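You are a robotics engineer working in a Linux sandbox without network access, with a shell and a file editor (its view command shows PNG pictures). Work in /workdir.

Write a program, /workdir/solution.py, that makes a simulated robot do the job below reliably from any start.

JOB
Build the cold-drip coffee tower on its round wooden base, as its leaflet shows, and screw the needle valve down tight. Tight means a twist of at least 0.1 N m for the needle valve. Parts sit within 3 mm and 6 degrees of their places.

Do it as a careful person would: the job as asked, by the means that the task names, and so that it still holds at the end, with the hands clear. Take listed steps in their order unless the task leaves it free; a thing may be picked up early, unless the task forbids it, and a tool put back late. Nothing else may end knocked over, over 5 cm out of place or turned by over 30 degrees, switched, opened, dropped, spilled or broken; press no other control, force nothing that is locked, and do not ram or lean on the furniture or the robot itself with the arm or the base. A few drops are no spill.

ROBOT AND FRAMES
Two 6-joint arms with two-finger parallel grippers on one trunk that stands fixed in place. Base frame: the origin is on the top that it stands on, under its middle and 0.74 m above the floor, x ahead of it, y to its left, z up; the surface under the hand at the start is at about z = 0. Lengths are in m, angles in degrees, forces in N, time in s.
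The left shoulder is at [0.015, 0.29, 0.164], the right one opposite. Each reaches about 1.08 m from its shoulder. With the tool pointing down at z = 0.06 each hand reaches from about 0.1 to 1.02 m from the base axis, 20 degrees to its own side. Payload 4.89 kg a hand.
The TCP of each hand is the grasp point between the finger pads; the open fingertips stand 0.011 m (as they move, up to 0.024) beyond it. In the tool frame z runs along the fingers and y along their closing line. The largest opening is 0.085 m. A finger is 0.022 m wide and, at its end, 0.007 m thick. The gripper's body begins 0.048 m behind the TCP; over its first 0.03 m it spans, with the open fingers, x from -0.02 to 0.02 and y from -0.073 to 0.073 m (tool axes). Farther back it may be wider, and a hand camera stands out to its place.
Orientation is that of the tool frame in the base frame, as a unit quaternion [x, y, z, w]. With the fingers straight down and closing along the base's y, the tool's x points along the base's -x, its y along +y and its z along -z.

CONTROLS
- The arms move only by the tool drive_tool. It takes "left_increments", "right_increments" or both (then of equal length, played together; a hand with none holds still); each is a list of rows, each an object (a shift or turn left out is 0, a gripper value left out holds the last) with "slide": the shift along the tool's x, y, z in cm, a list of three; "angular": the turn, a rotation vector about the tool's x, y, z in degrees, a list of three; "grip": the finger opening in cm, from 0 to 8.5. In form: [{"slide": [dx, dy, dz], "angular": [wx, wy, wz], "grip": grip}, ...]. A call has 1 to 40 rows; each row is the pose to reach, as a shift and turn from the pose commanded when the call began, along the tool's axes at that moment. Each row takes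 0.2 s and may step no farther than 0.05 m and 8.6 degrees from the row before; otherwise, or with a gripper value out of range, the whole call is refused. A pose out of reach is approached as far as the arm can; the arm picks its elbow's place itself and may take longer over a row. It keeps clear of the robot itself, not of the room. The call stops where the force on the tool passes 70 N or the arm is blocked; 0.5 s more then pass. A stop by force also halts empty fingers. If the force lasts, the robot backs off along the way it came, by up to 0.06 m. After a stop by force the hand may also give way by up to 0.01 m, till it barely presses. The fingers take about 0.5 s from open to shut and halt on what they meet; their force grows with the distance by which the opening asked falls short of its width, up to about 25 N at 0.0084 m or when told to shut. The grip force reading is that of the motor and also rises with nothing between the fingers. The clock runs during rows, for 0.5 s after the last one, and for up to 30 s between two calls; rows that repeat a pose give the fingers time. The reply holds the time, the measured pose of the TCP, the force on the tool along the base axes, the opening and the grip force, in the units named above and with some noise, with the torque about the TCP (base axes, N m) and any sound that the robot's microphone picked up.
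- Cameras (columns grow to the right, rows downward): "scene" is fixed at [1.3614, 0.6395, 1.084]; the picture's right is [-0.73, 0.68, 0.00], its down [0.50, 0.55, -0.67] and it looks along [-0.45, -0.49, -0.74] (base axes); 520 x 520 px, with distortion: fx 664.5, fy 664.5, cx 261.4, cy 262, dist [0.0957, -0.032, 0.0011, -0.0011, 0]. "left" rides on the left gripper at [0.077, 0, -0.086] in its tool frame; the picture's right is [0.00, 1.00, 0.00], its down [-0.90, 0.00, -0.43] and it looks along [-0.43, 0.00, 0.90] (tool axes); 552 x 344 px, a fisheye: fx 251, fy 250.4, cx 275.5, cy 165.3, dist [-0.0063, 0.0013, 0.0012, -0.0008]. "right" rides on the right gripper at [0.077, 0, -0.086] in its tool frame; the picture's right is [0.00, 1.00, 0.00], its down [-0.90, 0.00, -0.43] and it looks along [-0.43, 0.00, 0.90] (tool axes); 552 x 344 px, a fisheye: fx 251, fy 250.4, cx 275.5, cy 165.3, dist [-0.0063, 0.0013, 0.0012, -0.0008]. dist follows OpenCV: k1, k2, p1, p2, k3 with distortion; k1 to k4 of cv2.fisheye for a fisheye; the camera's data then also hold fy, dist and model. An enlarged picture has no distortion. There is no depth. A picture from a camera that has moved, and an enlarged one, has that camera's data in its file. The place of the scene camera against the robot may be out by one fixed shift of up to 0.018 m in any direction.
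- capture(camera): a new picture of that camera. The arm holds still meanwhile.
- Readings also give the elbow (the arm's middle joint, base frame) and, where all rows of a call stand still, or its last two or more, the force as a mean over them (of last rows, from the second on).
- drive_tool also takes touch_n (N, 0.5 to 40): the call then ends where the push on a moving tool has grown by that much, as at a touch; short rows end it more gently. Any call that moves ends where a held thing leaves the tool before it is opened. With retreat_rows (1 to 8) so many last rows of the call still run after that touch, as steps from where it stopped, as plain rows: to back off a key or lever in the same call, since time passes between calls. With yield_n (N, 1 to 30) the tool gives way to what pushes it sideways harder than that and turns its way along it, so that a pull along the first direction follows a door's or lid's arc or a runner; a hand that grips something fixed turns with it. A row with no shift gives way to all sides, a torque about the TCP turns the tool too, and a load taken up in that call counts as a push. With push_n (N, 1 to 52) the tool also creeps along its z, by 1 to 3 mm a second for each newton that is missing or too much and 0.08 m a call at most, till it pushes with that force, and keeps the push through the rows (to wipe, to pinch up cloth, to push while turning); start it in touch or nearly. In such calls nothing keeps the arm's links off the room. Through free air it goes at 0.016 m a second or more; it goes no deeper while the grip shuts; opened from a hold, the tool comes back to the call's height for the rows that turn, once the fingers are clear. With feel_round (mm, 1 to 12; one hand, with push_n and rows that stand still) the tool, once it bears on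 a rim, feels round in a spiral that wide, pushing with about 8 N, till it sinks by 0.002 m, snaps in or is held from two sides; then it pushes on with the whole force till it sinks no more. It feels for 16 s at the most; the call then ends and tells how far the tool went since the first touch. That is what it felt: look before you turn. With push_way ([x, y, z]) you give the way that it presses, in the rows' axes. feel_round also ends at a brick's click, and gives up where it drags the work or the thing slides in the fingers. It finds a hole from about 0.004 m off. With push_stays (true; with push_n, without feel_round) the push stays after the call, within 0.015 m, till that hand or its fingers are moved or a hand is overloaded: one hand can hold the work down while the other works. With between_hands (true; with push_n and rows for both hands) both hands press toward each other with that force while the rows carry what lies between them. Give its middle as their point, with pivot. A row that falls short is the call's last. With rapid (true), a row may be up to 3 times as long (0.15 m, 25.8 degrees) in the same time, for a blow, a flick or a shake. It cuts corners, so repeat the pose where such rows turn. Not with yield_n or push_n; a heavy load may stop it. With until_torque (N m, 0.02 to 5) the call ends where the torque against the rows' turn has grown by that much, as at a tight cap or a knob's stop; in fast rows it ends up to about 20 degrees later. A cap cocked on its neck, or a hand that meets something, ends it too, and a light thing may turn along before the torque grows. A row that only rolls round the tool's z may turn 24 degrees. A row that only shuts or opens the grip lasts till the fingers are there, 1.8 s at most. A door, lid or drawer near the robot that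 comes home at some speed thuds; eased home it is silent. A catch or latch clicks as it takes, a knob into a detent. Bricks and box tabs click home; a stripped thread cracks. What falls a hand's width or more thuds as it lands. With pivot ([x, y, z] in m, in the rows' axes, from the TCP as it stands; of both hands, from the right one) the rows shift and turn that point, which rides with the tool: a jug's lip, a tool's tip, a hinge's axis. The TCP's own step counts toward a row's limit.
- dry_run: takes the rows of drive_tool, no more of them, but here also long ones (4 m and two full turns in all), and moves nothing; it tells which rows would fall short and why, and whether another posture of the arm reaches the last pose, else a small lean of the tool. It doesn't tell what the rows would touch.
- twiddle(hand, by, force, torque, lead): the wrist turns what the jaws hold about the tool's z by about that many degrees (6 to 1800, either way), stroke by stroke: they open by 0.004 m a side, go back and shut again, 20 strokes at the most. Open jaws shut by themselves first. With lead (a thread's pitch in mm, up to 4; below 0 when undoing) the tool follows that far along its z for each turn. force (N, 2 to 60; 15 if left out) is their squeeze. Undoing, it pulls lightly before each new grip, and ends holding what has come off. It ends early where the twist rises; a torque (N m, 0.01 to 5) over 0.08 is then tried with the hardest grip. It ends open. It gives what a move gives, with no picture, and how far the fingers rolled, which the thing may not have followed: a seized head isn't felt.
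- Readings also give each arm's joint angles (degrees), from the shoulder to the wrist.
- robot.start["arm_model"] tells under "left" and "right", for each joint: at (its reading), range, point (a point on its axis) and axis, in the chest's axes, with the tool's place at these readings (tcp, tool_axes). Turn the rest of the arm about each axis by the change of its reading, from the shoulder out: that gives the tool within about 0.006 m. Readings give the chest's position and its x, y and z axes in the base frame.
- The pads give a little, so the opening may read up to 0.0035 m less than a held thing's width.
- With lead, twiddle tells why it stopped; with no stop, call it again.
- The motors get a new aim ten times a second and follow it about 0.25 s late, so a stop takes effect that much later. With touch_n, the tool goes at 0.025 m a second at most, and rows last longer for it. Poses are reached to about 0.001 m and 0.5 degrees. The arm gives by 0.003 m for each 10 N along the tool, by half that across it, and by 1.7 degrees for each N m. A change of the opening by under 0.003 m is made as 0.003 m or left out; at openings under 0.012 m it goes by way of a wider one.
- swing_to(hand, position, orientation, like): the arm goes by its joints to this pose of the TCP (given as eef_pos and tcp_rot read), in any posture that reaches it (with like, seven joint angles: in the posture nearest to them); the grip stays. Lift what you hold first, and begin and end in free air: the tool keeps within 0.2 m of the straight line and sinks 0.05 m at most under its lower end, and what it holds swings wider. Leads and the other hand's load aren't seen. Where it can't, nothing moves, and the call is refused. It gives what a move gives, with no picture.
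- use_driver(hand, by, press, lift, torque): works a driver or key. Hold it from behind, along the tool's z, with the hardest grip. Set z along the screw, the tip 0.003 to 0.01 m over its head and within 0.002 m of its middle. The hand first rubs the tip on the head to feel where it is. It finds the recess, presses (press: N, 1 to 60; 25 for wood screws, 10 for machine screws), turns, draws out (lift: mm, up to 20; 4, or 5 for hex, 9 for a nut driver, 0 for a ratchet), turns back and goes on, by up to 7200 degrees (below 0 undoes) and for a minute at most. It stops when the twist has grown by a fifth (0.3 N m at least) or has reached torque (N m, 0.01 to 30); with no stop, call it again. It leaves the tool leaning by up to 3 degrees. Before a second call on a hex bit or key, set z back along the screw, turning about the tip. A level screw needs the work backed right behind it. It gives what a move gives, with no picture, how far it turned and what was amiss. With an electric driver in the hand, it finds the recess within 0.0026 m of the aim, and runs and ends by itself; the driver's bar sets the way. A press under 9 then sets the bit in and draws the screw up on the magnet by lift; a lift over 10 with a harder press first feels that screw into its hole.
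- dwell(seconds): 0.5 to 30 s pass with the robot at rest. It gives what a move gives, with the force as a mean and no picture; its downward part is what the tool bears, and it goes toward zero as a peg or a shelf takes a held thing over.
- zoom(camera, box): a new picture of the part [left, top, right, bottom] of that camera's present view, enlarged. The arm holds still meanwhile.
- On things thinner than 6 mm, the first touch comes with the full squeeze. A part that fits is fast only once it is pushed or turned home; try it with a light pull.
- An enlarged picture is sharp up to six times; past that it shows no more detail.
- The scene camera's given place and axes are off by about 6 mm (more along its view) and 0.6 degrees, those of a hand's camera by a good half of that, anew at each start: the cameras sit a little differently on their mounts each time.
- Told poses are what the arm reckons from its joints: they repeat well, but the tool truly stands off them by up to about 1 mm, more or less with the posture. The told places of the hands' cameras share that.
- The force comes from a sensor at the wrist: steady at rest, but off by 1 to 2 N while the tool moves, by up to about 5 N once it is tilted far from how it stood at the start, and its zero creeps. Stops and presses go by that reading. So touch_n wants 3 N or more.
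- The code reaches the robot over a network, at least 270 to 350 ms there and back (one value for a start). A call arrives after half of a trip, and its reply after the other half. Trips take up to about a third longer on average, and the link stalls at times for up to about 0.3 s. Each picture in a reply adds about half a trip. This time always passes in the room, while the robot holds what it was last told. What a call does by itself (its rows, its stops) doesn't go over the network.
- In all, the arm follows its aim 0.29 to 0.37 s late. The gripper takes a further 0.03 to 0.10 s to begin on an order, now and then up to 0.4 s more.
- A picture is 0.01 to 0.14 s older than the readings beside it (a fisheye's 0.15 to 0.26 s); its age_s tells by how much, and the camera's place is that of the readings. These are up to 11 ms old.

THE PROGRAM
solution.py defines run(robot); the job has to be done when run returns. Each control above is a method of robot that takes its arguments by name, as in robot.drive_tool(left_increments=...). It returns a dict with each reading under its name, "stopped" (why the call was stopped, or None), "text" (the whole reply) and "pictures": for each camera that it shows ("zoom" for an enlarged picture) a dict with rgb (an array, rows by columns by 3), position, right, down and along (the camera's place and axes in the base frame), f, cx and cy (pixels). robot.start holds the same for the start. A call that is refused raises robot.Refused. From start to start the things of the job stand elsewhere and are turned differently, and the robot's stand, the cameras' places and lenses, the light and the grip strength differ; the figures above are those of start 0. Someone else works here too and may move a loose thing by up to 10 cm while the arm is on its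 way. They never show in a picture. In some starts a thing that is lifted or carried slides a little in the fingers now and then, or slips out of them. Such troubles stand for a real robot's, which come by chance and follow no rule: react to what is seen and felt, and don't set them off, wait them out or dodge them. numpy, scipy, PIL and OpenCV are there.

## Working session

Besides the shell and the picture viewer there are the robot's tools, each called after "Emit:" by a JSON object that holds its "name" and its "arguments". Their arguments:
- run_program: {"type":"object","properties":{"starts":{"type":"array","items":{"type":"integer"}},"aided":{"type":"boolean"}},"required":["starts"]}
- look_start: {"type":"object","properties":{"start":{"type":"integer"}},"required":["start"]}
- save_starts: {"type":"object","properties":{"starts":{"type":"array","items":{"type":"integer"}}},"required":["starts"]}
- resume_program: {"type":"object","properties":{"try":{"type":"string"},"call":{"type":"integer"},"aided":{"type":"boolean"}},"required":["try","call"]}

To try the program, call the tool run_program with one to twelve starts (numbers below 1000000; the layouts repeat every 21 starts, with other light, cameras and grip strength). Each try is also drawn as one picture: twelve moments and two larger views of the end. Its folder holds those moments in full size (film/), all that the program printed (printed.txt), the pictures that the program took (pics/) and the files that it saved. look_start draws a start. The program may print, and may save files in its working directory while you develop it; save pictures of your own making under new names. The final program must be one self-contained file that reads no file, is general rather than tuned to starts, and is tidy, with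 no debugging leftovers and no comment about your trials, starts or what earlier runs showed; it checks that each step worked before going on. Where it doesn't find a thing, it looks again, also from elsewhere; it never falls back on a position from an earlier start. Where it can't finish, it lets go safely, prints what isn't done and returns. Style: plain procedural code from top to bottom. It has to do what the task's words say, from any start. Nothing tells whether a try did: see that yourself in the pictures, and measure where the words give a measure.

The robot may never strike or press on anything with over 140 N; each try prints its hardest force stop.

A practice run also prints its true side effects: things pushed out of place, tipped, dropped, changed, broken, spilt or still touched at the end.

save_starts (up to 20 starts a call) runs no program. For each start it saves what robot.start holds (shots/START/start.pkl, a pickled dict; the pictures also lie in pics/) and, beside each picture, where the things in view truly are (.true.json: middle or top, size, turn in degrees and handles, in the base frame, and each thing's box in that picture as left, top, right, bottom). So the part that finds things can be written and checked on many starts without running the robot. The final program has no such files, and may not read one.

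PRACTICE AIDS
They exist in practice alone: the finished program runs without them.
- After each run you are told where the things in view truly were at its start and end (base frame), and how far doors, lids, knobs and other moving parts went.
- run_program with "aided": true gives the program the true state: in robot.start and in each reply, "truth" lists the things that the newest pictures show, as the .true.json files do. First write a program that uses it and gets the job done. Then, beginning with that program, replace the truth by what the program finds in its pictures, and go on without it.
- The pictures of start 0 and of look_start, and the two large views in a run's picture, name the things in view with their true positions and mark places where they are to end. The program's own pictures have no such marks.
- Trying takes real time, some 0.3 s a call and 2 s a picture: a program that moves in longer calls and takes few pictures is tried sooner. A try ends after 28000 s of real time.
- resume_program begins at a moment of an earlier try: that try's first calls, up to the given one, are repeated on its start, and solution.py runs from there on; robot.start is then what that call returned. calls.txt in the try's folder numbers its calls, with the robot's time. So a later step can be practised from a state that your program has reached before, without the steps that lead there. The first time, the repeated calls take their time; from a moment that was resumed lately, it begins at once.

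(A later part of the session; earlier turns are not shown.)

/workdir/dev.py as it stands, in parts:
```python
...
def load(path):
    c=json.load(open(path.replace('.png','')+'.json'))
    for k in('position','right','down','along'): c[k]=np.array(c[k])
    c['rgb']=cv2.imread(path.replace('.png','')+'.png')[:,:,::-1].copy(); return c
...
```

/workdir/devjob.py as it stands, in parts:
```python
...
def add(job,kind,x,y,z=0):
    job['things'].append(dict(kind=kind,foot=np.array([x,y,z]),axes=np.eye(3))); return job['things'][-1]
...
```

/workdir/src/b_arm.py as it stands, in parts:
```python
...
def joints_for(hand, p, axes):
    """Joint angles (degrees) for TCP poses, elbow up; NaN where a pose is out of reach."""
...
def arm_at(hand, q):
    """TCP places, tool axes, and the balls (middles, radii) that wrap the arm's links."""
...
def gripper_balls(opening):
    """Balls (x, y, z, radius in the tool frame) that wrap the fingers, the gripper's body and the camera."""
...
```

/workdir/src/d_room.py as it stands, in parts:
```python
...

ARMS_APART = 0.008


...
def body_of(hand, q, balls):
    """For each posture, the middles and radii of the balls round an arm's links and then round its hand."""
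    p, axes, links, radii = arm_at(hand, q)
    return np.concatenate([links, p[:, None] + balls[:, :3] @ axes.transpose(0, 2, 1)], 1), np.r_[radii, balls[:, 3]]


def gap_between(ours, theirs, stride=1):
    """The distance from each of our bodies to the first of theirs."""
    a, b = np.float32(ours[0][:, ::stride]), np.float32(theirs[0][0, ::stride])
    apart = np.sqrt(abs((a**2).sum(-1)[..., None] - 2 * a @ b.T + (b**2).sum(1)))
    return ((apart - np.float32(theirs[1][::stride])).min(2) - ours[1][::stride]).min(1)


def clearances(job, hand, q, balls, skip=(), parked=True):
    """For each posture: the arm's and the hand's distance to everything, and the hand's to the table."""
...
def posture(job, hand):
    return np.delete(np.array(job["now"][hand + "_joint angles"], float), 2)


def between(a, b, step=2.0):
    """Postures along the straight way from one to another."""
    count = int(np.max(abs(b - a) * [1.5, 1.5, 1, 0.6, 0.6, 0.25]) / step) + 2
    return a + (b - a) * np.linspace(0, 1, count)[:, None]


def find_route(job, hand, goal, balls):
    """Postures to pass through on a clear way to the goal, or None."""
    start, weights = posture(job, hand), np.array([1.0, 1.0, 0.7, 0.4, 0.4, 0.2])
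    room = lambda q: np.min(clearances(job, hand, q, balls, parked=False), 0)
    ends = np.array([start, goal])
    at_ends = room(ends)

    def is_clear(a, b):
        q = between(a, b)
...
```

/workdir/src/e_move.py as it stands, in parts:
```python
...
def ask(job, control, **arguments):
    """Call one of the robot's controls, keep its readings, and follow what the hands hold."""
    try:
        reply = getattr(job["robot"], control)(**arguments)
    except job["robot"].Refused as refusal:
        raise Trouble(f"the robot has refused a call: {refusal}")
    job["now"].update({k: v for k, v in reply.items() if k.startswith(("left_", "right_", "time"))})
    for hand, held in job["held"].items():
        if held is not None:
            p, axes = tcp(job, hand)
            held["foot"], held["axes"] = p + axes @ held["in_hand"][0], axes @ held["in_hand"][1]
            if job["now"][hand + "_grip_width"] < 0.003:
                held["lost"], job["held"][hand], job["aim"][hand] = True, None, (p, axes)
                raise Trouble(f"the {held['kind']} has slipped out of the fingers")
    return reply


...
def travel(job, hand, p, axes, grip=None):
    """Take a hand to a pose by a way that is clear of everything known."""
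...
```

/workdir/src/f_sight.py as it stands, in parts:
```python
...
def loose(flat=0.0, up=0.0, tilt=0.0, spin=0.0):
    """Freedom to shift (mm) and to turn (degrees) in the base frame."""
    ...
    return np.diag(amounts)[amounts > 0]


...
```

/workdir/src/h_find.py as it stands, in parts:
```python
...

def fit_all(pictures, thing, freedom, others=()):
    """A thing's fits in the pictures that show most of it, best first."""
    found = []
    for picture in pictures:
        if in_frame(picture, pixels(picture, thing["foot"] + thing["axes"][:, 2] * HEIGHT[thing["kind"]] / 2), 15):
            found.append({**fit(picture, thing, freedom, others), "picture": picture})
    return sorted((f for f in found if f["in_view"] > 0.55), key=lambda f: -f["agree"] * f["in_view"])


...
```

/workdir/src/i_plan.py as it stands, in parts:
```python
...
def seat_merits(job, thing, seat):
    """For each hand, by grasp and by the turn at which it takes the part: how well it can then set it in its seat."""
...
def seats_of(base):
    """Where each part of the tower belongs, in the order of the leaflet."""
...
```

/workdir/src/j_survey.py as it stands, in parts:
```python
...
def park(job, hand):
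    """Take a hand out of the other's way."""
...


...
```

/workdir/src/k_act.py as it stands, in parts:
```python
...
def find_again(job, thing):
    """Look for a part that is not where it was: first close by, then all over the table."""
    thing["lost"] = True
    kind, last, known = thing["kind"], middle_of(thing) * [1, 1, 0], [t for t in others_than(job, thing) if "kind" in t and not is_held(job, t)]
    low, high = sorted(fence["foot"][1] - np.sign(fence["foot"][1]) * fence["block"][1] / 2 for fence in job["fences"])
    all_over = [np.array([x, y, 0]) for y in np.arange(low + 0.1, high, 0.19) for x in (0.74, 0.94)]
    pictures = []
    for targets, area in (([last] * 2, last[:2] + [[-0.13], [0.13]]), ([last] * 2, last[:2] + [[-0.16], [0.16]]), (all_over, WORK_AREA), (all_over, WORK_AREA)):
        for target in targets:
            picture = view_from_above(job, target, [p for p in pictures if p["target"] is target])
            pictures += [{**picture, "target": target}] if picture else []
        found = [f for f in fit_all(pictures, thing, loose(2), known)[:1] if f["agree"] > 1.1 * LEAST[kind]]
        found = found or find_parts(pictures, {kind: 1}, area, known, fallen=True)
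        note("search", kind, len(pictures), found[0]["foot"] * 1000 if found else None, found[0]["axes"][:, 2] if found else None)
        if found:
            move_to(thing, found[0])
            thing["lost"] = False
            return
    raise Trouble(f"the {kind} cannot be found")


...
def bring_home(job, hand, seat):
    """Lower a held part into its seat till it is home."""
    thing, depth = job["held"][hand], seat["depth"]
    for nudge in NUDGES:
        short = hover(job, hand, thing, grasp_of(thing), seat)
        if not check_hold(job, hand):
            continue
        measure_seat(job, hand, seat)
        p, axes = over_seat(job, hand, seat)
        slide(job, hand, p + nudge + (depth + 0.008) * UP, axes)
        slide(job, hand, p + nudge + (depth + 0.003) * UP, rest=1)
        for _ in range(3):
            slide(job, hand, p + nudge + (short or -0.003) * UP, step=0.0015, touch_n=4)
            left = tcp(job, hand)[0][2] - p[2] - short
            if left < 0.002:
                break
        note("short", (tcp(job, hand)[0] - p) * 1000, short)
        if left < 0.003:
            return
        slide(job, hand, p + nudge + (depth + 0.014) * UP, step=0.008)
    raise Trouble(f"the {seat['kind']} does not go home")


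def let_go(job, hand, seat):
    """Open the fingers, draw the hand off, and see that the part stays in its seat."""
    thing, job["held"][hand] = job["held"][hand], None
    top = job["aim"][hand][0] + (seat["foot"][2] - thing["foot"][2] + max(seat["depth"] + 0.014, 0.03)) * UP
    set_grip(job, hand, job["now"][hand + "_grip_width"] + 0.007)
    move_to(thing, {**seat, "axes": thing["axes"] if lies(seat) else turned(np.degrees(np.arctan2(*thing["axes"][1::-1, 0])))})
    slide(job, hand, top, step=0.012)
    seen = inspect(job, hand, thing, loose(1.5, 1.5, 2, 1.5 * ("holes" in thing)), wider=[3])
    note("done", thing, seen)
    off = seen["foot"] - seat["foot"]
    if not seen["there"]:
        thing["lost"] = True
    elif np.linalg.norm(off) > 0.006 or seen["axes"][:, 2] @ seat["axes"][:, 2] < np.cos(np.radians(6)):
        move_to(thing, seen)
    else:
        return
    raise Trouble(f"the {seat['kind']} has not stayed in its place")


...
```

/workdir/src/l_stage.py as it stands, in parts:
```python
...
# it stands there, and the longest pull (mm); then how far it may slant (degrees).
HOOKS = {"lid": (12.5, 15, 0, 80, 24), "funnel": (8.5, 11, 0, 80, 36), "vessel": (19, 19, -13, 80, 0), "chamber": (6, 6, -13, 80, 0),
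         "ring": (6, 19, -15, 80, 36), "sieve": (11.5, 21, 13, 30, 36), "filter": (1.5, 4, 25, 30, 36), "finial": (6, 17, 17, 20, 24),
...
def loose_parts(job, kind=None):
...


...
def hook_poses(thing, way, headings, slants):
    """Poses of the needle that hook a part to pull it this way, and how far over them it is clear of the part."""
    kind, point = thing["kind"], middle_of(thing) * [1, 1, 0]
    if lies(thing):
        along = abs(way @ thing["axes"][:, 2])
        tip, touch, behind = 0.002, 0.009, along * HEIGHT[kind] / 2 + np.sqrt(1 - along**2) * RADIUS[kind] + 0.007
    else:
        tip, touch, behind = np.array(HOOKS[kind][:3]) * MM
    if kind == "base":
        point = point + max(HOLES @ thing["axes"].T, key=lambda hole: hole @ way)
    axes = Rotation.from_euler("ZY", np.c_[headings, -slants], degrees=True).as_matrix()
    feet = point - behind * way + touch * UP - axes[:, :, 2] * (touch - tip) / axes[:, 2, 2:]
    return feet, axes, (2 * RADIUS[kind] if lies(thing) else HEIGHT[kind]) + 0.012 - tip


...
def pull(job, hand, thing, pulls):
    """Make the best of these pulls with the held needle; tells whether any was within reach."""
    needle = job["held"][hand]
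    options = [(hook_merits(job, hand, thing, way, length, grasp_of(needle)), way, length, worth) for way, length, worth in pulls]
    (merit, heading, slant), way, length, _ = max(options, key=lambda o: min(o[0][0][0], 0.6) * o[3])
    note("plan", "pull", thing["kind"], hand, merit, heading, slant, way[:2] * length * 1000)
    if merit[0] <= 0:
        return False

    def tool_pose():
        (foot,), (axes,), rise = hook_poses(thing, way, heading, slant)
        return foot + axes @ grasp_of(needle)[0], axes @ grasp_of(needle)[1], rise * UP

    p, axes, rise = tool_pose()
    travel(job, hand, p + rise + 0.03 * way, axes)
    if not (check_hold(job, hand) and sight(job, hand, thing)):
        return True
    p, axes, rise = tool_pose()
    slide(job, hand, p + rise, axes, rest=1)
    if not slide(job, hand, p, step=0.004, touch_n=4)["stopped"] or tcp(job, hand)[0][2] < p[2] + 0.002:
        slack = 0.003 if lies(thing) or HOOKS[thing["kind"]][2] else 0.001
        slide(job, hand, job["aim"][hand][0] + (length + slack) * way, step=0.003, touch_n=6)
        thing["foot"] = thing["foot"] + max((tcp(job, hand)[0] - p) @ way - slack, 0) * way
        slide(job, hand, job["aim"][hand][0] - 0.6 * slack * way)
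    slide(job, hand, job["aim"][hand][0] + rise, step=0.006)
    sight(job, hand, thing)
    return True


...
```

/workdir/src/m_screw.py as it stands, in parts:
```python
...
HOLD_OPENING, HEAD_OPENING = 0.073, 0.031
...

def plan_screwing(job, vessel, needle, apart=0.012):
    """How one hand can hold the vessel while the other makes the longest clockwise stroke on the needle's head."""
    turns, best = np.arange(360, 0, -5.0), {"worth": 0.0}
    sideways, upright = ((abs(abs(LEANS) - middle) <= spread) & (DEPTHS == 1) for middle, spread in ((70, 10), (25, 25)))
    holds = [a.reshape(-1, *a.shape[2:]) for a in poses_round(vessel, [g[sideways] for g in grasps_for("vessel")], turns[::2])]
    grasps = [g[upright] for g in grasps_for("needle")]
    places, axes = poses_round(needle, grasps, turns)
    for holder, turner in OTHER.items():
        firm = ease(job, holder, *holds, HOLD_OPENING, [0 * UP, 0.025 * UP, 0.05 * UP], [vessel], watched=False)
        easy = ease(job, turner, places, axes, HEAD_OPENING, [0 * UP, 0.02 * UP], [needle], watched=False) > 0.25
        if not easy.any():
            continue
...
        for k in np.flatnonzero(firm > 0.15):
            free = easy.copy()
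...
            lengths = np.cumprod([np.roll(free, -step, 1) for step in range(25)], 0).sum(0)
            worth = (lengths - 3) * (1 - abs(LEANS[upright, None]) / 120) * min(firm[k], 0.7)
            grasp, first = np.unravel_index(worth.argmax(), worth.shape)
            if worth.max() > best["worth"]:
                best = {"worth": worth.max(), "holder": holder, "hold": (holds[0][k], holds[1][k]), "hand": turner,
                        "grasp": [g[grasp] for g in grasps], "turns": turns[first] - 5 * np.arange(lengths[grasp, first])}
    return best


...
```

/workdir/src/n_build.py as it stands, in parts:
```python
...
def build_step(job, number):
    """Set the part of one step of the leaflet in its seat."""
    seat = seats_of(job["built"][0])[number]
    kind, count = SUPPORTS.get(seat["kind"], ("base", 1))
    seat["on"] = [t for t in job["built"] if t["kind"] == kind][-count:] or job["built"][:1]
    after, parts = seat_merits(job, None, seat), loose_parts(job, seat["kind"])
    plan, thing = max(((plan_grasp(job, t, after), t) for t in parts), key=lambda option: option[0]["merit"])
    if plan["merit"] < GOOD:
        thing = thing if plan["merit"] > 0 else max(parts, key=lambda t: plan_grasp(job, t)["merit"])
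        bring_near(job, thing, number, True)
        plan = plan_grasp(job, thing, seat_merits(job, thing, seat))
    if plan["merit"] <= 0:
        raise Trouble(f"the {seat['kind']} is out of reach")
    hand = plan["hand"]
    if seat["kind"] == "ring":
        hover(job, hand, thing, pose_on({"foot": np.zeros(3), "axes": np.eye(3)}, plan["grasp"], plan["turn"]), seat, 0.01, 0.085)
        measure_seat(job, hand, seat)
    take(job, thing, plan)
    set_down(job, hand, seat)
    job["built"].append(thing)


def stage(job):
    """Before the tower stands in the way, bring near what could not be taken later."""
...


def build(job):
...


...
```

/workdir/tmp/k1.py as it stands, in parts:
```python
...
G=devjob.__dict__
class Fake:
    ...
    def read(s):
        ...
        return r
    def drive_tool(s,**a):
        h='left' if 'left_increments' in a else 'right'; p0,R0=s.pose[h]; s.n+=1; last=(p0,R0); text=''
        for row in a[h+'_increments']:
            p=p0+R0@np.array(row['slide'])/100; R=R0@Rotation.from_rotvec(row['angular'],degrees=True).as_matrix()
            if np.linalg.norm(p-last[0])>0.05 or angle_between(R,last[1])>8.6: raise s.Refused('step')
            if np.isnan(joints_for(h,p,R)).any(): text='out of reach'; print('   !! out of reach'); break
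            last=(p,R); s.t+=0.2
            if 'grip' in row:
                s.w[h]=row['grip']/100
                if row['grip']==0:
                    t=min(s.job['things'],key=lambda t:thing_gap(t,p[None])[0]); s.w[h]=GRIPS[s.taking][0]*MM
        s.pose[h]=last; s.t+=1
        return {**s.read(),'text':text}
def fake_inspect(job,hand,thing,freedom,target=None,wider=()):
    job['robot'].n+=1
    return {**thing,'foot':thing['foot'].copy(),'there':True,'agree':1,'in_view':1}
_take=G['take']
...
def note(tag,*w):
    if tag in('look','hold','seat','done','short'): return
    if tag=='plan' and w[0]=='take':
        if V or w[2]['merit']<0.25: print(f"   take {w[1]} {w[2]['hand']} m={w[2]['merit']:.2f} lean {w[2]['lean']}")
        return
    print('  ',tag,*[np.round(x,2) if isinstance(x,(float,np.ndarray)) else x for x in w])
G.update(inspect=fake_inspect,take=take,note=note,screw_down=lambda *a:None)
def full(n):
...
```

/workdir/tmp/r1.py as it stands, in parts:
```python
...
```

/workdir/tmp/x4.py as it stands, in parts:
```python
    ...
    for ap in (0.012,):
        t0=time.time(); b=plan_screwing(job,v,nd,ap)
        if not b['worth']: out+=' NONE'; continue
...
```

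View /workdir/tmp/m.png

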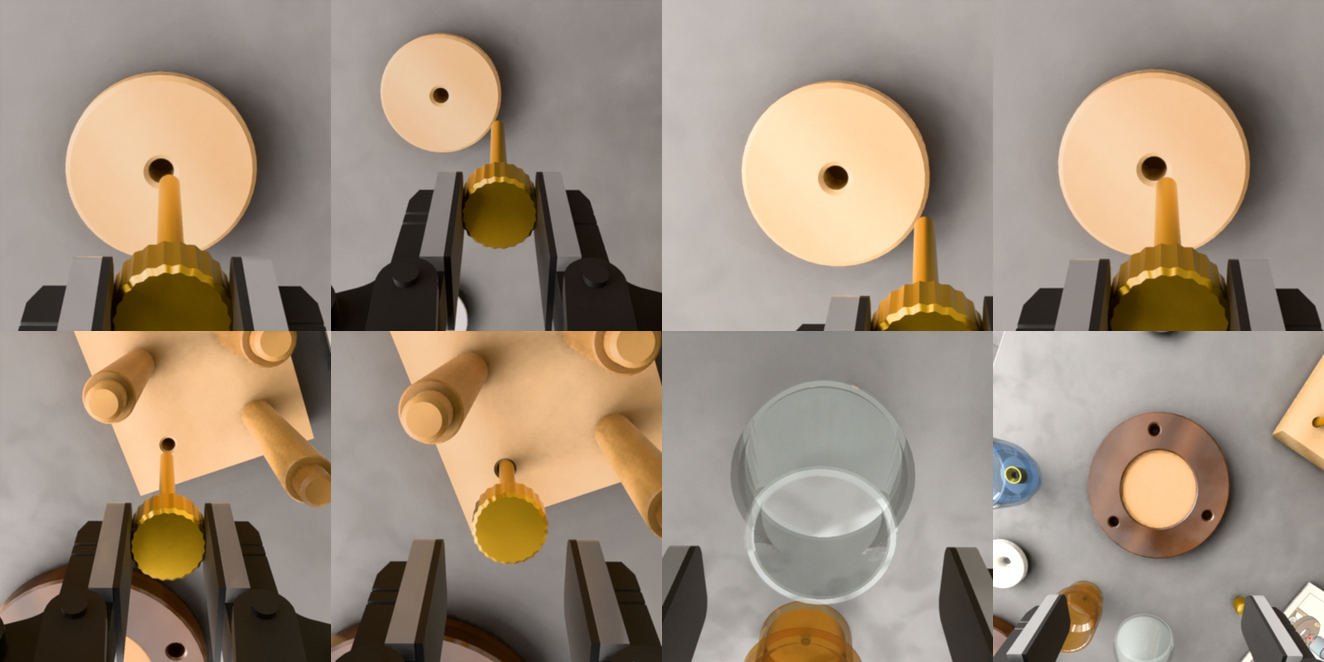

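```bash
cd /workdir; python - <<'EOF'
def sub(f,a,b):
    s=open(f).read(); assert s.count(a)==1,(f,a,s.count(a)); open(f,'w').write(s.replace(a,b))
sub('src/e_move.py','''            if job["now"][hand + "_grip_width"] < 0.003:
''','''            if job["now"][hand + "_grip_width"] < 0.6 * GRIPS[held["kind"]][0] * MM or "left the tool" in (reply["stopped"] or ""):
''')
sub('src/k_act.py','''        found = [f for f in fit_all(pictures, thing, loose(2), known)[:1] if f["agree"] > 1.1 * LEAST[kind]]
''','''        likely = [{**thing, "foot": pose["foot"], "axes": pose["axes"]} for pose in (thing, thing.get("home"), thing.get("seat")) if pose]
        fits = [f for pose in likely for f in fit_all(pictures, pose, loose(2, 0, 0, 2 * ("holes" in thing)), known, 0.25)[:1]]
        found = sorted((f for f in fits if f["agree"] > 1.1 * LEAST[kind]), key=lambda f: -f["agree"])
''')
sub('src/h_find.py','''def fit_all(pictures, thing, freedom, others=()):
    """A thing's fits in the pictures that show most of it, best first."""''','''def fit_all(pictures, thing, freedom, others=(), shown=0.55):
    """A thing's fits in the pictures that show enough of it, best first."""''')
sub('src/h_find.py','''if f["in_view"] > 0.55), key''','''if f["in_view"] > shown), key''')
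sub('src/k_act.py','''    thing, depth = job["held"][hand], seat["depth"]
''','''    thing, depth = job["held"][hand], seat["depth"]
    thing["seat"] = seat
''')
sub('src/k_act.py','''    off = seen["foot"] - seat["foot"]
    if not seen["there"]:
        thing["lost"] = True
    elif np.linalg.norm(off) > 0.006 or''','''    off = (seen["foot"] - seat["foot"]) @ seen["picture"]["axes"] * [1, 1, 0.45]
    if not seen["there"]:
        thing["lost"] = True
    elif np.linalg.norm(off) > 0.005 or''')
sub('src/n_build.py','''    after, parts = seat_merits(job, None, seat), loose_parts(job, seat["kind"])
''','''    parts = loose_parts(job, seat["kind"])
    for thing in parts:
        if np.linalg.norm(thing["foot"] - seat["foot"]) < 0.004 and thing["axes"][2, 2] > 0.997:
            job["built"].append(thing)
            return
    after = seat_merits(job, None, seat)
''')
sub('src/l_stage.py','''    p, axes, rise = tool_pose()
    travel(job, hand, p + rise + 0.03 * way, axes)
''','''    p, axes, rise = tool_pose()
    park(job, OTHER[hand])
    travel(job, hand, p + rise + 0.03 * way, axes)
''')
sub('src/l_stage.py','''HOOKS = {"lid": (12.5, 15, 0, 80, 24), "funnel": (8.5, 11, 0, 80, 36),''','''HOOKS = {"lid": (8, 15, 0, 80, 24), "funnel": (2.5, 5.5, 0, 80, 24),''')
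sub('src/l_stage.py','''    axes = Rotation.from_euler("ZY", np.c_[headings, -slants], degrees=True).as_matrix()
    feet = point - behind * way + touch * UP - axes[:, :, 2] * (touch - tip) / axes[:, 2, 2:]
''','''    axes = Rotation.from_euler("ZY", np.c_[headings, -slants], degrees=True).as_matrix()
    depths = (touch - tip) * (1 - (behind == 0) * abs(slants) / 40)
    feet = point - behind * way + touch * UP - axes[:, :, 2] * (depths / axes[:, 2, 2])[:, None]
''')
s=open('tmp/k1.py').read()
s=s.replace("'there':True,'agree':1,'in_view':1}","'there':True,'agree':1,'in_view':1,'picture':{'axes':np.eye(3)}}").replace(",screw_down=lambda *a:None","")
s=s.replace("        s.pose[h]=last; s.t+=1\n","        s.pose[h]=last; s.t+=1\n        if 'until_torque' in a:\n            s.strokes=getattr(s,'strokes',0)+1\n            if s.strokes>2: s.pose[h]=(p0,R0); return {**s.read(),'stopped':'torque'}\n")
s=s.replace("if tag in('look','hold','seat','done','short'): return","if tag in('look','hold','seat','done','short','top','stroke'): return\n    if w[0]=='screw': print('   screw',round(w[1]['worth'],1)); return")
open('tmp/k1.py','w').write(s)
EOF
grep -n "stopped" /workdir/runs/021_start4/log.txt | head -3; (timeout 560 ./py tmp/k1.py 0 7 8 9 10 > tmp/k_a.txt 2>&1 &) ; timeout 560 ./py tmp/k1.py 2 12 16 15 18 > tmp/k_b.txt 2>&1; cat tmp/k_a.txt tmp/k_b.txt | cut -c1-170
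```

```text
81:      155 drive l  z=113.5 F=[-0.3 -0.1 0.1] M=[0.02 -0.05 -0.02] w=17.3 g=4 stopped in row 3 (left hand): the held thing left the tool; the commanded pose is now the measured one
118:      236 drive r touch_n z=123.8 F=[-0.5 0.1 0.4] M=[0.03 -0.07 0.00] w=14.7 g=28 stopped in row 5 (right hand): the force on the tool changed by as much as was asked; the commanded pose now lies on the row's line, as far along as the tool got
119:      237 drive r touch_n z=123.8 F=[-0.5 -0.3 0.1] M=[0.05 -0.10 0.00] w=14.7 g=28 stopped in row 4 (right hand): the force on the tool changed by as much as was asked; the commanded pose now lies on the row's line, as far along as the tool got
L 0 base [ 0.797 -0.026]
   plan pull funnel right [0.94] [190.] [-12.] [-56.57  56.57]
   plan pull funnel right [0.94] [200.] [-12.] [-34.64  20.  ]
   plan pull funnel right [0.94] [200.] [-12.] [1.29 4.83]
   staged 9 s
   screw 6.5
   built 19 calls 379 t 683 cpu 41
L 7 base [ 0.82 -0.01]
   plan relocate chamber 0.98 [860. 150.   0.] [0. 0. 1.]
   plan pull sieve right [0.94] [170.] [-12.] [-25.98 -15.  ]
   plan pull sieve right [0.94] [170.] [-12.] [-25.98 -15.  ]
   staged 14 s
   TROUBLE no clear way for the left hand
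   TROUBLE no clear way for the left hand
   screw 5.7
   built 19 calls 386 t 717 cpu 60
L 8 base [0.86  0.177]
   plan relocate lid 0.67 [830. 410.   0.] [0. 0. 1.]
   plan relocate vessel 0.82 [840.  20.   0.] [0. 0. 1.]
   plan pull finial right [0.66] [200.] [-24.] [-17.32 -10.  ]
   plan pull finial right [0.7] [200.] [-24.] [-17.32 -10.  ]
   plan pull finial right [0.94] [180.] [-12.] [-17.32 -10.  ]
   plan pull finial right [0.94] [180.] [-12.] [-17.32 -10.  ]
   staged 20 s
   plan relocate sieve 0.87 [ 770. -310.    0.] [0. 0. 1.]
   plan relocate finial 0.39 [ 720. -330.    0.] [0. 0. 1.]
   plan relocate finial 0.84 [ 770. -330.    0.] [0. 0. 1.]
   !! out of reach
   TROUBLE the right arm was stopped on its way
   plan relocate finial 0.84 [ 770. -330.    0.] [0. 0. 1.]
   plan relocate finial 0.73 [ 770. -330.    0.] [0. 0. 1.]
   screw 6.1
   TROUBLE no clear way for the left hand
   screw 6.1
   TROUBLE no clear way for the left hand
   screw 6.1
   TROUBLE no clear way for the left hand
   screw 6.1
   TROUBLE no clear way for the left hand
   screw 6.1
   TROUBLE no clear way for the left hand
   screw 6.1
   TROUBLE no clear way for the left hand
   screw 6.1
   TROUBLE no clear way for the left hand
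   screw 6.1
   TROUBLE no clear way for the left hand
Traceback (most recent call last):
  File "/workdir/src/m_screw.py", line 87, in screw_down
    close_on(job, hand, needle, pose_on(needle, plan["grasp"], plan["turns"][0]), 0.02, HEAD_OPENING)
    ~~~~~~~~^^^^^^^^^^^^^^^^^^^^^^^^^^^^^^^^^^^^^^^^^^^^^^^^^^^^^^^^^^^^^^^^^^^^^^^^^^^^^^^^^^^^^^^^^
  File "/workdir/src/m_screw.py", line 36, in close_on
    travel(job, hand, pose[0] + rise * UP, pose[1], grip=opening)
    ~~~~~~^^^^^^^^^^^^^^^^^^^^^^^^^^^^^^^^^^^^^^^^^^^^^^^^^^^^^^^
  File "/workdir/src/e_move.py", line 78, in travel
    raise Trouble(f"no clear way for the {hand} hand")
devjob.Trouble: no clear way for the left hand
   built 19 calls 496 t 938 cpu 84
L 9 base [0.761 0.189]
   plan pull sieve right [0.94] [10.] [12.] [-15.    25.98]
   plan pull sieve right [0.94] [10.] [12.] [-21.21  21.21]
   plan pull sieve right [0.94] [0.] [12.] [-15.    25.98]
   plan pull sieve right [0.94] [0.] [12.] [-7.07  7.07]
   plan relocate sieve 0.98 [890.  80.   0.] [0. 0. 1.]
   plan pull lid left [0.94] [170.] [-12.] [-30.31  17.5 ]
   staged 21 s
   plan relocate finial 0.82 [ 770. -340.    0.] [0. 0. 1.]
   screw 9.4
   TROUBLE no clear way for the left hand
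   screw 9.4
   TROUBLE no clear way for the left hand
   screw 9.4
   TROUBLE no clear way for the left hand
   screw 9.4
   TROUBLE no clear way for the left hand
   screw 9.4
   TROUBLE no clear way for the left hand
   screw 9.4
   TROUBLE no clear way for the left hand
   screw 9.4
   TROUBLE no clear way for the left hand
   screw 9.4
   TROUBLE no clear way for the left hand
Traceback (most recent call last):
  File "/workdir/src/m_screw.py", line 87, in screw_down
    close_on(job, hand, needle, pose_on(needle, plan["grasp"], plan["turns"][0]), 0.02, HEAD_OPENING)
    ~~~~~~~~^^^^^^^^^^^^^^^^^^^^^^^^^^^^^^^^^^^^^^^^^^^^^^^^^^^^^^^^^^^^^^^^^^^^^^^^^^^^^^^^^^^^^^^^^
  File "/workdir/src/m_screw.py", line 36, in close_on
    travel(job, hand, pose[0] + rise * UP, pose[1], grip=opening)
    ~~~~~~^^^^^^^^^^^^^^^^^^^^^^^^^^^^^^^^^^^^^^^^^^^^^^^^^^^^^^^
  File "/workdir/src/e_move.py", line 78, in travel
    raise Trouble(f"no clear way for the {hand} hand")
devjob.Trouble: no clear way for the left hand
   built 19 calls 461 t 834 cpu 78
L 10 base [0.873 0.154]
   plan pull sieve right [0.94] [170.] [-12.] [-15.   -25.98]
   plan pull sieve right [0.94] [170.] [-12.] [-15.   -25.98]
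   plan pull sieve right [0.94] [160.] [-12.] [-10.   -17.32]
   staged 10 s
   plan relocate sieve 0.87 [ 770. -300.    0.] [0. 0. 1.]
   plan relocate finial 0.9 [730. 150.   0.] [0. 0. 1.]
   take finial right m=0.10 lean -10.0
   plan relocate finial 0.8 [ 770. -320.    0.] [0. 0. 1.]
   plan relocate lid 0.39 [ 770. -300.    0.] [0. 0. 1.]
   screw 5.7
   built 19 calls 435 t 799 cpu 75
L 2 base [ 0.827 -0.034]
   plan pull sieve right [0.86] [200.] [-12.] [-21.21  21.21]
   plan pull sieve right [0.94] [190.] [-12.] [-15.    25.98]
   plan pull sieve right [0.94] [190.] [-12.] [-14.14  14.14]
   staged 10 s
   TROUBLE no clear way for the left hand
   screw 5.7
   built 19 calls 380 t 704 cpu 48
L 12 base [0.821 0.004]
   plan pull funnel left [0.94] [120.] [-12.] [-42.43  42.43]
   plan pull chamber right [0.99] [180.] [0.] [-62.79 -16.82]
   staged 10 s
   TROUBLE no clear way for the left hand
   TROUBLE no clear way for the left hand
   TROUBLE no clear way for the left hand
   TROUBLE no clear way for the left hand
   TROUBLE no clear way for the left hand
   TROUBLE no clear way for the left hand
   TROUBLE no clear way for the left hand
   screw 5.2
   built 19 calls 488 t 875 cpu 62
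L 16 base [0.871 0.141]
   plan pull finial left [1.] [140.] [0.] [ 0. 20.]
   plan pull finial left [1.] [40.] [0.] [ 0. 20.]
   plan pull finial left [1.] [20.] [0.] [ 0. 10.]
   plan relocate finial 0.88 [770. 240.   0.] [0. 0. 1.]
   plan pull finial right [0.94] [140.] [-12.] [-17.32 -10.  ]
   plan pull finial right [0.94] [130.] [-12.] [-17.32 -10.  ]
   plan pull finial right [1.] [120.] [0.] [-17.32 -10.  ]
   plan pull finial right [1.] [70.] [0.] [-10.   0.]
   plan relocate vessel 0.95 [760. 320.   0.] [0. 0. 1.]
   plan pull lid right [0.94] [140.] [-12.] [-56.57 -56.57]
   plan pull lid right [1.] [60.] [0.] [-14.49  -3.88]
   staged 39 s
   plan relocate sieve 0.87 [ 780. -350.    0.] [0. 0. 1.]
   plan relocate finial 0.8 [ 770. -370.    0.] [0. 0. 1.]
   plan relocate lid 0.09 [ 780. -350.    0.] [0. 0. 1.]
   plan relocate lid 0.09 [ 780. -350.    0.] [0. 0. 1.]
   plan relocate lid 0.09 [ 780. -350.    0.] [0. 0. 1.]
   plan relocate lid 0.09 [ 780. -350.    0.] [0. 0. 1.]
   plan relocate lid 0.09 [ 780. -350.    0.] [0. 0. 1.]
   plan relocate lid 0.09 [ 780. -350.    0.] [0. 0. 1.]
   take lid right m=0.09 lean -40.0
   screw 5.6
   built 19 calls 603 t 1048 cpu 130
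L 15 base [0.794 0.225]
   plan relocate finial 0.62 [ 730. -300.    0.] [0. 0. 1.]
   take finial right m=0.08 lean -30.0
   plan pull lid left [0.82] [90.] [-24.] [-38.64 -10.35]
   plan relocate finial 0.8 [770. 670.   0.] [0. 0. 1.]
   take finial left m=0.18 lean -30.0
   plan pull filter left [0.61] [330.] [36.] [-30.   0.]
   plan pull filter left [0.82] [310.] [36.] [-20.   0.]
   staged 33 s
   TROUBLE the vessel is out of reach
   TROUBLE the vessel is out of reach
   TROUBLE the vessel is out of reach
   TROUBLE the vessel is out of reach
   TROUBLE the vessel is out of reach
   TROUBLE the vessel is out of reach
   TROUBLE the vessel is out of reach
   TROUBLE the vessel is out of reach
Traceback (most recent call last):
  File "/workdir/src/n_build.py", line 74, in build
    persist(job, build_step, number)
    ~~~~~~~^^^^^^^^^^^^^^^^^^^^^^^^^
  File "/workdir/src/n_build.py", line 29, in persist
    return action(job, *arguments)
  File "/workdir/src/n_build.py", line 54, in build_step
    raise Trouble(f"the {seat['kind']} is out of reach")
devjob.Trouble: the vessel is out of reach
   built 16 calls 338 t 534 cpu 93
L 18 base [0.871 0.142]
   plan relocate finial 0.88 [770. 410.   0.] [0. 0. 1.]
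   plan relocate finial 0.64 [ 770. -370.    0.] [0. 0. 1.]
   take finial right m=0.06 lean -10.0
   plan relocate filter 0.64 [ 780. -280.    0.] [0. 0. 1.]
   take filter right m=0.11 lean -15.0
   plan relocate sieve 0.77 [ 830. -380.    0.] [0. 0. 1.]
   take sieve right m=0.16 lean -15.0
   plan pull lid left [0.28] [150.] [-24.] [-69.28  40.  ]
   plan pull lid left [0.94] [90.] [-12.] [-50.   0.]
   plan relocate lid 0.64 [870. 390.   0.] [0. 0. 1.]
   take needle left m=0.25 lean -15.0
   plan pull funnel left [0.32] [160.] [-24.] [-56.57  56.57]
   plan pull funnel left [0.94] [130.] [-12.] [-51.96  30.  ]
   plan pull funnel left [1.] [110.] [0.] [-45.96  45.96]
   plan pull funnel left [1.] [70.] [0.] [-4.33 -2.5 ]
   staged 37 s
   screw 5.6
   built 19 calls 489 t 871 cpu 62
```

```bash
cd /workdir; cat > tmp/k2.py <<'EOF'
from k1 import *
import traceback
_fr=G['find_route']
def fr(job,hand,goal,balls):
    r=_fr(job,hand,goal,balls)
    if r is None:
        ends=np.array([posture(job,hand),goal]); c=np.array(clearances(job,hand,ends,balls,parked=False))
        print('  NOROUTE',[f.name for f in traceback.extract_stack()[-6:-2]],hand,'held',job['held'][hand] and job['held'][hand]['kind'],'built',len(job['built']),'\n',ends.round(),'\n',c.T.round(4),arm_at(hand,ends)[0].round(3).tolist())
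        pickle.dump(({k:v for k,v in job.items() if k!='robot'},hand,goal,balls),open(f'tmp/noroute{n}.pkl','wb')); raise KeyError
    return r
G['find_route']=fr
for n in map(int,sys.argv[1:]):
    job=full(n)
    try: stage(job); build(job)
    except KeyError: pass
EOF
(timeout 560 ./py tmp/k2.py 2 7 9 > tmp/k_a.txt 2>&1 &) ; timeout 560 ./py tmp/k2.py 12 8 > tmp/k_b.txt 2>&1; sleep 20; cat tmp/k_a.txt tmp/k_b.txt | grep -v "plan \|take " | cut -c1-200
```

```text
  NOROUTE ['build_step', 'set_down', 'bring_home', 'hover'] left held post built 4 
 [[ 33.  57.  32.  92.  86. 133.]
 [ 15.  54.  41.  98.  86. 117.]] 
 [[0.0691 0.0275 0.068 ]
 [0.0811 0.0127 0.034 ]] [[0.702, -0.172, 0.172], [0.838, 0.057, 0.138]]
   !! out of reach
   TROUBLE the right arm was stopped on its way
   screw 6.1
  NOROUTE ['build', 'persist', 'screw_down', 'close_on'] left held None built 20 
 [[-48. -11.  83.  72.  90. -48.]
 [  6.  30.  60. 120.  84. 169.]] 
 [[ 0.2841  0.1762  0.4362]
 [-0.0034  0.0122  0.3388]] [[0.42, 0.62, 0.46], [0.853, 0.179, 0.365]]
```

```bash
cd /workdir; sleep 45; cat tmp/k_a.txt | grep -v "plan \|take " | cut -c1-200; cat > tmp/k3.py <<'EOF'
from k1 import *
job,hand,goal,balls=pickle.load(open(f'tmp/noroute{sys.argv[1]}.pkl','rb'))
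start=posture(job,hand); weights=np.array([1.0, 1.0, 0.7, 0.4, 0.4, 0.2])
room=lambda q: np.array(clearances(job,hand,q,balls,parked=False))
print('ends',room(np.array([start,goal])).T)
for e in (start,goal):
    p,R=arm_at(hand,e)[:2]
    q=joints_for(hand,p+np.arange(0,0.2,0.02)[:,None]*UP,np.repeat(R,10,0)); print((room(q).T*1000).round().tolist())
rnd=np.random.default_rng(0)
for spread in (0.5,1,2):
    share = np.clip(rnd.uniform(-0.3, 1.3, (150, 1)), 0, 1)
    nodes = start + share * (goal - start) + spread * rnd.normal([0, -14, 0, -8, 0, 0], [4, 8, 10, 14, 7, 20], (150, 6))
    print(spread,(room(nodes).min(0)>0.035).sum())
EOF
./py tmp/k3.py 12
```

```text
  NOROUTE ['persist', 'build_step', 'take', 'take'] left held None built 16 
 [[-48. -11.  83.  72.  90. -48.]
 [ 21.  42.  78. 131.  81. 142.]] 
 [[0.3202 0.2341 0.4364]
 [0.0178 0.0025 0.0475]] [[0.42, 0.62, 0.46], [0.716, -0.022, 0.073]]
  NOROUTE ['persist', 'build_step', 'take', 'take'] left held None built 16 
 [[-48. -11.  83.  72.  90. -48.]
 [ 27.  45.  71. 126.  91.   7.]] 
 [[0.3008 0.2328 0.4364]
 [0.0217 0.0151 0.0475]] [[0.42, 0.62, 0.46], [0.706, -0.058, 0.073]]
   screw 9.4
  NOROUTE ['build', 'persist', 'screw_down', 'close_on'] left held None built 20 
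 [[-48. -11.  83.  72.  90. -48.]
 [  4.  16.  81. 125.  80. 163.]] 
 [[ 0.2858  0.1774  0.4362]
 [-0.0034  0.0122  0.3388]] [[0.42, 0.62, 0.46], [0.754, 0.192, 0.365]]
ends [[0.0691 0.0275 0.068 ]
 [0.0811 0.0127 0.034 ]]
[[69.0, 28.0, 68.0], [76.0, 28.0, 88.0], [85.0, 28.0, 108.0], [90.0, 32.0, 128.0], [nan, nan, nan], [nan, nan, nan], [nan, nan, nan], [nan, nan, nan], [nan, nan, nan], [nan, nan, nan]]
[[81.0, 13.0, 34.0], [86.0, 19.0, 54.0], [91.0, 21.0, 74.0], [93.0, 22.0, 94.0], [95.0, 28.0, 114.0], [94.0, 43.0, 134.0], [87.0, 60.0, 154.0], [nan, nan, nan], [nan, nan, nan], [nan, nan, nan]]
0.5 111
1 120
2 123
```

```bash
cd /workdir; python - <<'EOF'
s=open('src/d_room.py').read()
s=s[:s.index('def find_route')]+'''def shortest_way(nodes, is_clear):
    """A way from the first posture to the second over clear steps between near ones, or None."""
    cost = np.linalg.norm((nodes[:, None] - nodes) * JOINT_WEIGHTS, axis=-1) + 1
    near = cost <= np.sort(cost, 1)[:, min(12, len(nodes) - 1), None]
    cost, passed = cost * (near | near.T), set()
    for _ in range(150):
        before, way = dijkstra(cost, indices=1, return_predecessors=True)[1], [0]
        if before[0] < 0:
            return None
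        while way[-1] != 1:
            way.append(before[way[-1]])
        for a, b in zip(way, way[1:]):
            if (a, b) not in passed and not is_clear(nodes[a], nodes[b]):
                cost[a, b] = cost[b, a] = 0
                break
            passed.add((a, b))
        else:
            route = [0]
            while route[-1] != 1:
                ahead = way[way.index(route[-1]) + 1:]
                route.append(next(k for k in ahead[::-1] if k == ahead[0] or is_clear(nodes[route[-1]], nodes[k])))
            return list(nodes[route])
    return None


def find_route(job, hand, goal, balls):
    """Postures to pass through on a clear way to the goal, or None. The margin grows with the distance from both ends."""
    ends, random = np.array([posture(job, hand), goal]), np.random.default_rng(0)
    at_ends = np.min(clearances(job, hand, ends, balls, parked=False), 0)

    def spare(q):
        away = np.linalg.norm((q[:, None] - ends) * JOINT_WEIGHTS, axis=-1)
        needed = np.minimum(margin, (at_ends - 0.002 + margin / 20 * away).min(1))
        return np.min(clearances(job, hand, q, balls, parked=False), 0) - needed

    def is_clear(a, b):
        return spare(between(a, b)).min() >= 0

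    for margin, spread in ((0.03, 0.7), (0.03, 1.5), (0.02, 1.0), (0.012, 0.7), (0.012, 2.0)) if at_ends[1] > -0.003 else ():
        if is_clear(*ends):
            return list(ends)
        share = np.r_[random.uniform(0, 1, 120), np.arange(100) % 2][:, None]
        sizes = spread * np.r_[np.ones(120), np.geomspace(0.08, 1, 100)][:, None]
        nodes = ends[0] + share * (goal - ends[0]) + sizes * random.normal([0, -14, 0, -8, 0, 0], [4, 8, 10, 14, 7, 20], (220, 6))
        nodes = np.clip(nodes, JOINT_LIMITS[:, 0] + [1, 1, 4, 1, 8, 1], JOINT_LIMITS[:, 1] - [1, 1, 1, 1, 8, 1])
        route = shortest_way(np.vstack([ends, nodes[spare(nodes) > 0.002]]), is_clear)
        if route is not None:
            return route
    return None
'''
s=s.replace("ARMS_APART = 0.008\n","ARMS_APART = 0.005\nJOINT_WEIGHTS = np.array([1.0, 1.0, 0.7, 0.4, 0.4, 0.2])\n")
open('src/d_room.py','w').write(s)
s=open('src/m_screw.py').read()
s=s.replace("def plan_screwing(job, vessel, needle, apart=0.012):","def plan_screwing(job, vessel, needle):")
s=s.replace('''        turning = body_of(turner, joints_for(turner, places[easy], axes[easy]), gripper_balls(HEAD_OPENING))
        for k in np.flatnonzero(firm > 0.15):
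            free = easy.copy()
            free[easy] = gap_between(turning, body_of(holder, joints_for(holder, holds[0][k], holds[1][k]), gripper_balls(0.059)), 2) > apart
''','''        turning = [body_of(turner, joints_for(turner, places[easy] + rise * UP, axes[easy]), gripper_balls(HEAD_OPENING)) for rise in (0, 0.02)]
        for k in np.flatnonzero(firm > 0.15):
            free, holding = easy.copy(), body_of(holder, joints_for(holder, holds[0][k], holds[1][k]), gripper_balls(0.059))
            free[easy] = np.minimum(*(gap_between(body, holding) for body in turning)) > 2 * ARMS_APART
''')
open('src/m_screw.py','w').write(s)
EOF
cat > tmp/k3.py <<'EOF'
from k1 import *
for n in sys.argv[1:]:
    job,hand,goal,balls=pickle.load(open(f'tmp/noroute{n}.pkl','rb')); t0=time.time()
    r=find_route(job,hand,goal,balls); print(n,None if r is None else np.round(r).tolist(),round(time.time()-t0,1))
    if r: print((np.min(clearances(job,hand,np.vstack([between(a,b,4) for a,b in zip(r,r[1:])]),balls,parked=False),0)*1000).round().astype(int).tolist())
EOF
./py tmp/k3.py 12 2 7; sed -i 's/b=plan_screwing(job,v,nd,ap)/b=plan_screwing(job,v,nd)/' tmp/x4.py; ./py tmp/x4.py 0 1 2 3 4 5 6 7 8 9 10 11 12 13 14 15 16 17 18 19
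```

```text
12 [[33.0, 57.0, 32.0, 92.0, 86.0, 133.0], [32.0, 52.0, 32.0, 92.0, 87.0, 140.0], [16.0, 48.0, 38.0, 98.0, 85.0, 122.0], [15.0, 53.0, 40.0, 97.0, 86.0, 118.0], [15.0, 54.0, 41.0, 98.0, 86.0, 117.0]] 0.3
[28, 26, 28, 28, 25, 41, 61, 61, 43, 44, 55, 55, 17, 24, 24, 13]
2 [[-48.0, -11.0, 83.0, 72.0, 90.0, -48.0], [23.0, 33.0, 77.0, 122.0, 81.0, 143.0], [22.0, 40.0, 79.0, 127.0, 77.0, 138.0], [21.0, 42.0, 78.0, 131.0, 81.0, 142.0]] 0.2
[234, 214, 195, 176, 159, 143, 129, 117, 107, 96, 86, 78, 71, 72, 83, 100, 116, 139, 150, 147, 142, 111, 88, 69, 48, 34, 27, 25, 25, 26, 18, 16, 16, 3]
7 [[-48.0, -11.0, 83.0, 72.0, 90.0, -48.0], [20.0, 32.0, 81.0, 119.0, 89.0, 2.0], [26.0, 39.0, 77.0, 123.0, 95.0, -9.0], [27.0, 45.0, 71.0, 126.0, 91.0, 7.0]] 1.0
[233, 213, 194, 175, 156, 138, 122, 107, 94, 82, 70, 61, 55, 61, 66, 77, 94, 107, 118, 130, 125, 104, 87, 64, 40, 26, 19, 19, 14, 19, 18, 18, 17, 19, 15]
0 [ 0.8  -0.03] | 3.9 l az-40 lean80 camdn turner -45 [285. 230.] 9s
1 [0.86 0.21] | 2.5 r az70 lean70 camup turner -35 [150. 115.] 2s
2 [ 0.83 -0.03] | 3.9 l az-50 lean80 camdn turner -45 [275. 220.] 6s
3 [ 0.82 -0.01] | 3.9 l az-50 lean80 camdn turner -45 [275. 220.] 6s
4 [0.83 0.02] | 4.5 l az-60 lean80 camup turner 45 [85. 20.] 5s
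5 [ 0.83 -0.01] | 3.9 l az-50 lean80 camdn turner -45 [275. 220.] 5s
6 [ 0.8  -0.03] | 3.9 l az-40 lean80 camdn turner -45 [285. 230.] 7s
7 [ 0.82 -0.01] | 3.9 l az-50 lean80 camdn turner -45 [275. 220.] 6s
8 [0.86 0.18] | 3.7 r az70 lean75 camup turner -40 [160. 110.] 3s
9 [0.76 0.19] | 3.2 r az80 lean75 camup turner 40 [350. 300.] 7s
10 [0.87 0.15] | 3.7 r az70 lean75 camup turner -40 [160. 110.] 2s
11 [0.94 0.01] | 2.5 l az-60 lean80 camup turner 45 [60. 20.] 1s
12 [0.82 0.  ] | 4.1 l az-60 lean80 camup turner 45 [85. 20.] 5s
13 [0.81 0.04] | 4.5 l az-60 lean80 camup turner 45 [85. 20.] 6s
14 [0.84 0.04] | 4.5 l az-60 lean80 camup turner 45 [85. 20.] 4s
15 [0.79 0.23] | 2.1 r az80 lean65 camup turner -30 [155. 125.] 4s
16 [0.87 0.14] | 2.5 r az70 lean70 camup turner -35 [150. 115.] 2s
17 [ 0.82 -0.01] | 3.9 l az-50 lean80 camdn turner -45 [275. 220.] 6s
18 [0.87 0.14] | 2.5 r az70 lean70 camup turner -35 [150. 115.] 2s
19 [0.87 0.13] | 2.5 r az70 lean70 camup turner -35 [150. 115.] 2s
```

```bash
cd /workdir; python - <<'EOF'
s=open('src/m_screw.py').read()
s=s.replace('''    sideways, upright = ((abs(abs(LEANS) - middle) <= spread) & (DEPTHS == 1) for middle, spread in ((70, 10), (25, 25)))
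''','''    sideways, upright = abs(abs(LEANS) - 70) <= 10, (abs(LEANS) <= 50) & (DEPTHS == 1)
''')
open('src/m_screw.py','w').write(s)
EOF
sed -i 's/cam{/z{b["hold"][0][2]*1000:.0f} cam{/; s/z{b\["hold"\]\[0\]\[2\]/z{b['"'"'hold'"'"'][0][2]/' tmp/x4.py; ./py tmp/x4.py 0 1 2 4 8 9 11 15 16
```

```text
0 [ 0.8  -0.03] | 6.4 l az-100 lean60 z298 camup turner 40 [105.   5.] 17s
1 [0.86 0.21] | 5.3 r az70 lean65 z297 camup turner -50 [160.  85.] 3s
2 [ 0.83 -0.03] | 6.0 l az-100 lean60 z298 camup turner 45 [100.   0.] 10s
4 [0.83 0.02] | 5.9 l az-100 lean60 z298 camup turner 45 [95.  0.] 9s
8 [0.86 0.18] | 6.1 r az80 lean65 z297 camup turner 45 [345. 265.] 5s
9 [0.76 0.19] | 9.3 r az80 lean65 z297 camup turner -20 [140.  50.] 12s
11 [0.94 0.01] | 3.3 r az70 lean65 z297 camup turner 50 [340. 290.] 2s
15 [0.79 0.23] | 7.9 r az90 lean60 z298 camup turner -40 [165.  70.] 7s
16 [0.87 0.14] | 5.4 r az80 lean65 z297 camup turner 50 [350. 270.] 4s
```

```bash
cd /workdir; cat > tmp/k4.py <<'EOF'
from k1 import *
# seat merits per step, per layout (empty table)
for n in map(int,sys.argv[1:]):
    job=full(n); job['things']=job['built']; out=[]
    seats=seats_of(job['built'][0])
    for k,seat in enumerate(seats):
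        w={**job,'things':job['built']+seats[:k]}
        m=seat_merits(w,None,seat)
        s=seat['kind'][:4]+':'
        for h in SIDE:
            t=m[h].max(1); ok=LEANS[(t>0.3)]
            s+=f" {h[0]}{max(t.max(),0):.2f}"+(f"[{ok.min():.0f},{ok.max():.0f}]" if len(ok) else '')
        if k in(0,1,2,5,6,7,8,9,12,13,16,17,18): out.append(s)
    print('L',n,job['built'][0]['foot'][:2].round(3),' | '.join(out),flush=True)
EOF
./py tmp/k4.py 16 15 1 11 8 0
```

```text
L 16 [0.871 0.141] cara: l1.00[-65,55] r0.00 | funn: l1.00[-65,55] r0.00 | post: l1.00[-65,50] r0.00 | ring: l1.00[-75,55] r0.75[-35,45] | cham: l1.00[-70,55] r1.00[-50,45] | filt: l0.79[-70,55] r0.79[-55,50] | siev: l1.00[-70,55] r1.00[-55,50] | post: l1.00[-75,60] r0.94[-55,50] | ring: l1.00[-75,65] r1.00[-60,55] | fini: l0.94[-80,60] r0.94[-55,55] | vess: l1.00[-80,65] r1.00[-75,60] | lid: l0.80[-80,30] r0.77[-75,-40] | need: l0.86[-80,60] r0.86[-80,60]
L 15 [0.794 0.225] cara: l1.00[-80,60] r0.00 | funn: l1.00[-80,60] r0.00 | post: l1.00[-75,55] r0.00 | ring: l1.00[-80,60] r0.75[-30,45] | cham: l1.00[-80,60] r1.00[-50,40] | filt: l0.79[-75,55] r0.79[-55,45] | siev: l1.00[-80,60] r1.00[-55,50] | post: l1.00[-75,55] r1.00[-60,55] | ring: l1.00[-80,55] r1.00[-60,55] | fini: l0.94[-70,55] r0.94[-65,55] | vess: l1.00[-80,60] r1.00[-75,60] | lid: l1.00[-80,30] r0.58[-75,-35] | need: l0.86[-70,60] r0.86[-75,60]
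L 1 [0.864 0.205] cara: l1.00[-70,55] r0.00 | funn: l1.00[-70,55] r0.00 | post: l1.00[-65,55] r0.00 | ring: l1.00[-80,55] r0.28 | cham: l1.00[-75,55] r0.62[-40,40] | filt: l0.79[-70,55] r0.37[-45,-40] | siev: l1.00[-75,55] r0.79[-50,45] | post: l1.00[-80,65] r1.00[-55,55] | ring: l1.00[-80,65] r1.00[-60,60] | fini: l0.94[-65,60] r0.94[-65,60] | vess: l1.00[-80,65] r1.00[-70,65] | lid: l0.86[-80,30] r0.64[-70,-45] | need: l0.86[-80,60] r0.82[-75,60]
L 11 [0.962 0.013] cara: l0.50[-45,-35] r0.00 | funn: l0.75[-50,45] r0.00 | post: l0.00 r0.00 | ring: l1.00[-60,55] r1.00[-40,45] | cham: l1.00[-65,65] r1.00[-50,50] | filt: l0.79[-70,55] r0.79[-55,50] | siev: l1.00[-70,65] r1.00[-60,55] | post: l1.00[-70,65] r0.62[-55,55] | ring: l1.00[-80,65] r1.00[-65,65] | fini: l0.94[-75,60] r0.52[-55,55] | vess: l1.00[-80,65] r1.00[-75,65] | lid: l0.78[-80,-40] r0.78[-80,-45] | need: l0.86[-80,60] r0.86[-80,60]
L 8 [0.86  0.177] cara: l1.00[-70,55] r0.00 | funn: l1.00[-70,55] r0.00 | post: l1.00[-70,55] r0.00 | ring: l1.00[-75,60] r0.70[-35,45] | cham: l1.00[-75,60] r1.00[-50,45] | filt: l0.79[-70,55] r0.79[-55,50] | siev: l1.00[-75,60] r1.00[-55,50] | post: l1.00[-80,65] r1.00[-55,55] | ring: l1.00[-80,65] r1.00[-65,60] | fini: l0.94[-70,60] r0.89[-65,60] | vess: l1.00[-80,65] r1.00[-75,65] | lid: l0.86[-80,30] r0.78[-75,-40] | need: l0.86[-80,60] r0.86[-80,60]
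L 0 [ 0.797 -0.026] cara: l1.00[-70,55] r1.00[-60,55] | funn: l1.00[-70,60] r1.00[-70,55] | post: l1.00[-65,60] r1.00[-65,50] | ring: l1.00[-75,65] r1.00[-70,60] | cham: l1.00[-80,65] r1.00[-70,55] | filt: l0.79[-80,55] r0.79[-65,50] | siev: l1.00[-80,65] r1.00[-70,55] | post: l1.00[-80,65] r1.00[-70,55] | ring: l1.00[-80,65] r1.00[-70,55] | fini: l0.94[-65,60] r0.94[-70,55] | vess: l1.00[-80,65] r1.00[-70,60] | lid: l0.80[-80,30] r0.86[-75,30] | need: l0.86[-80,60] r0.86[-75,60]
```

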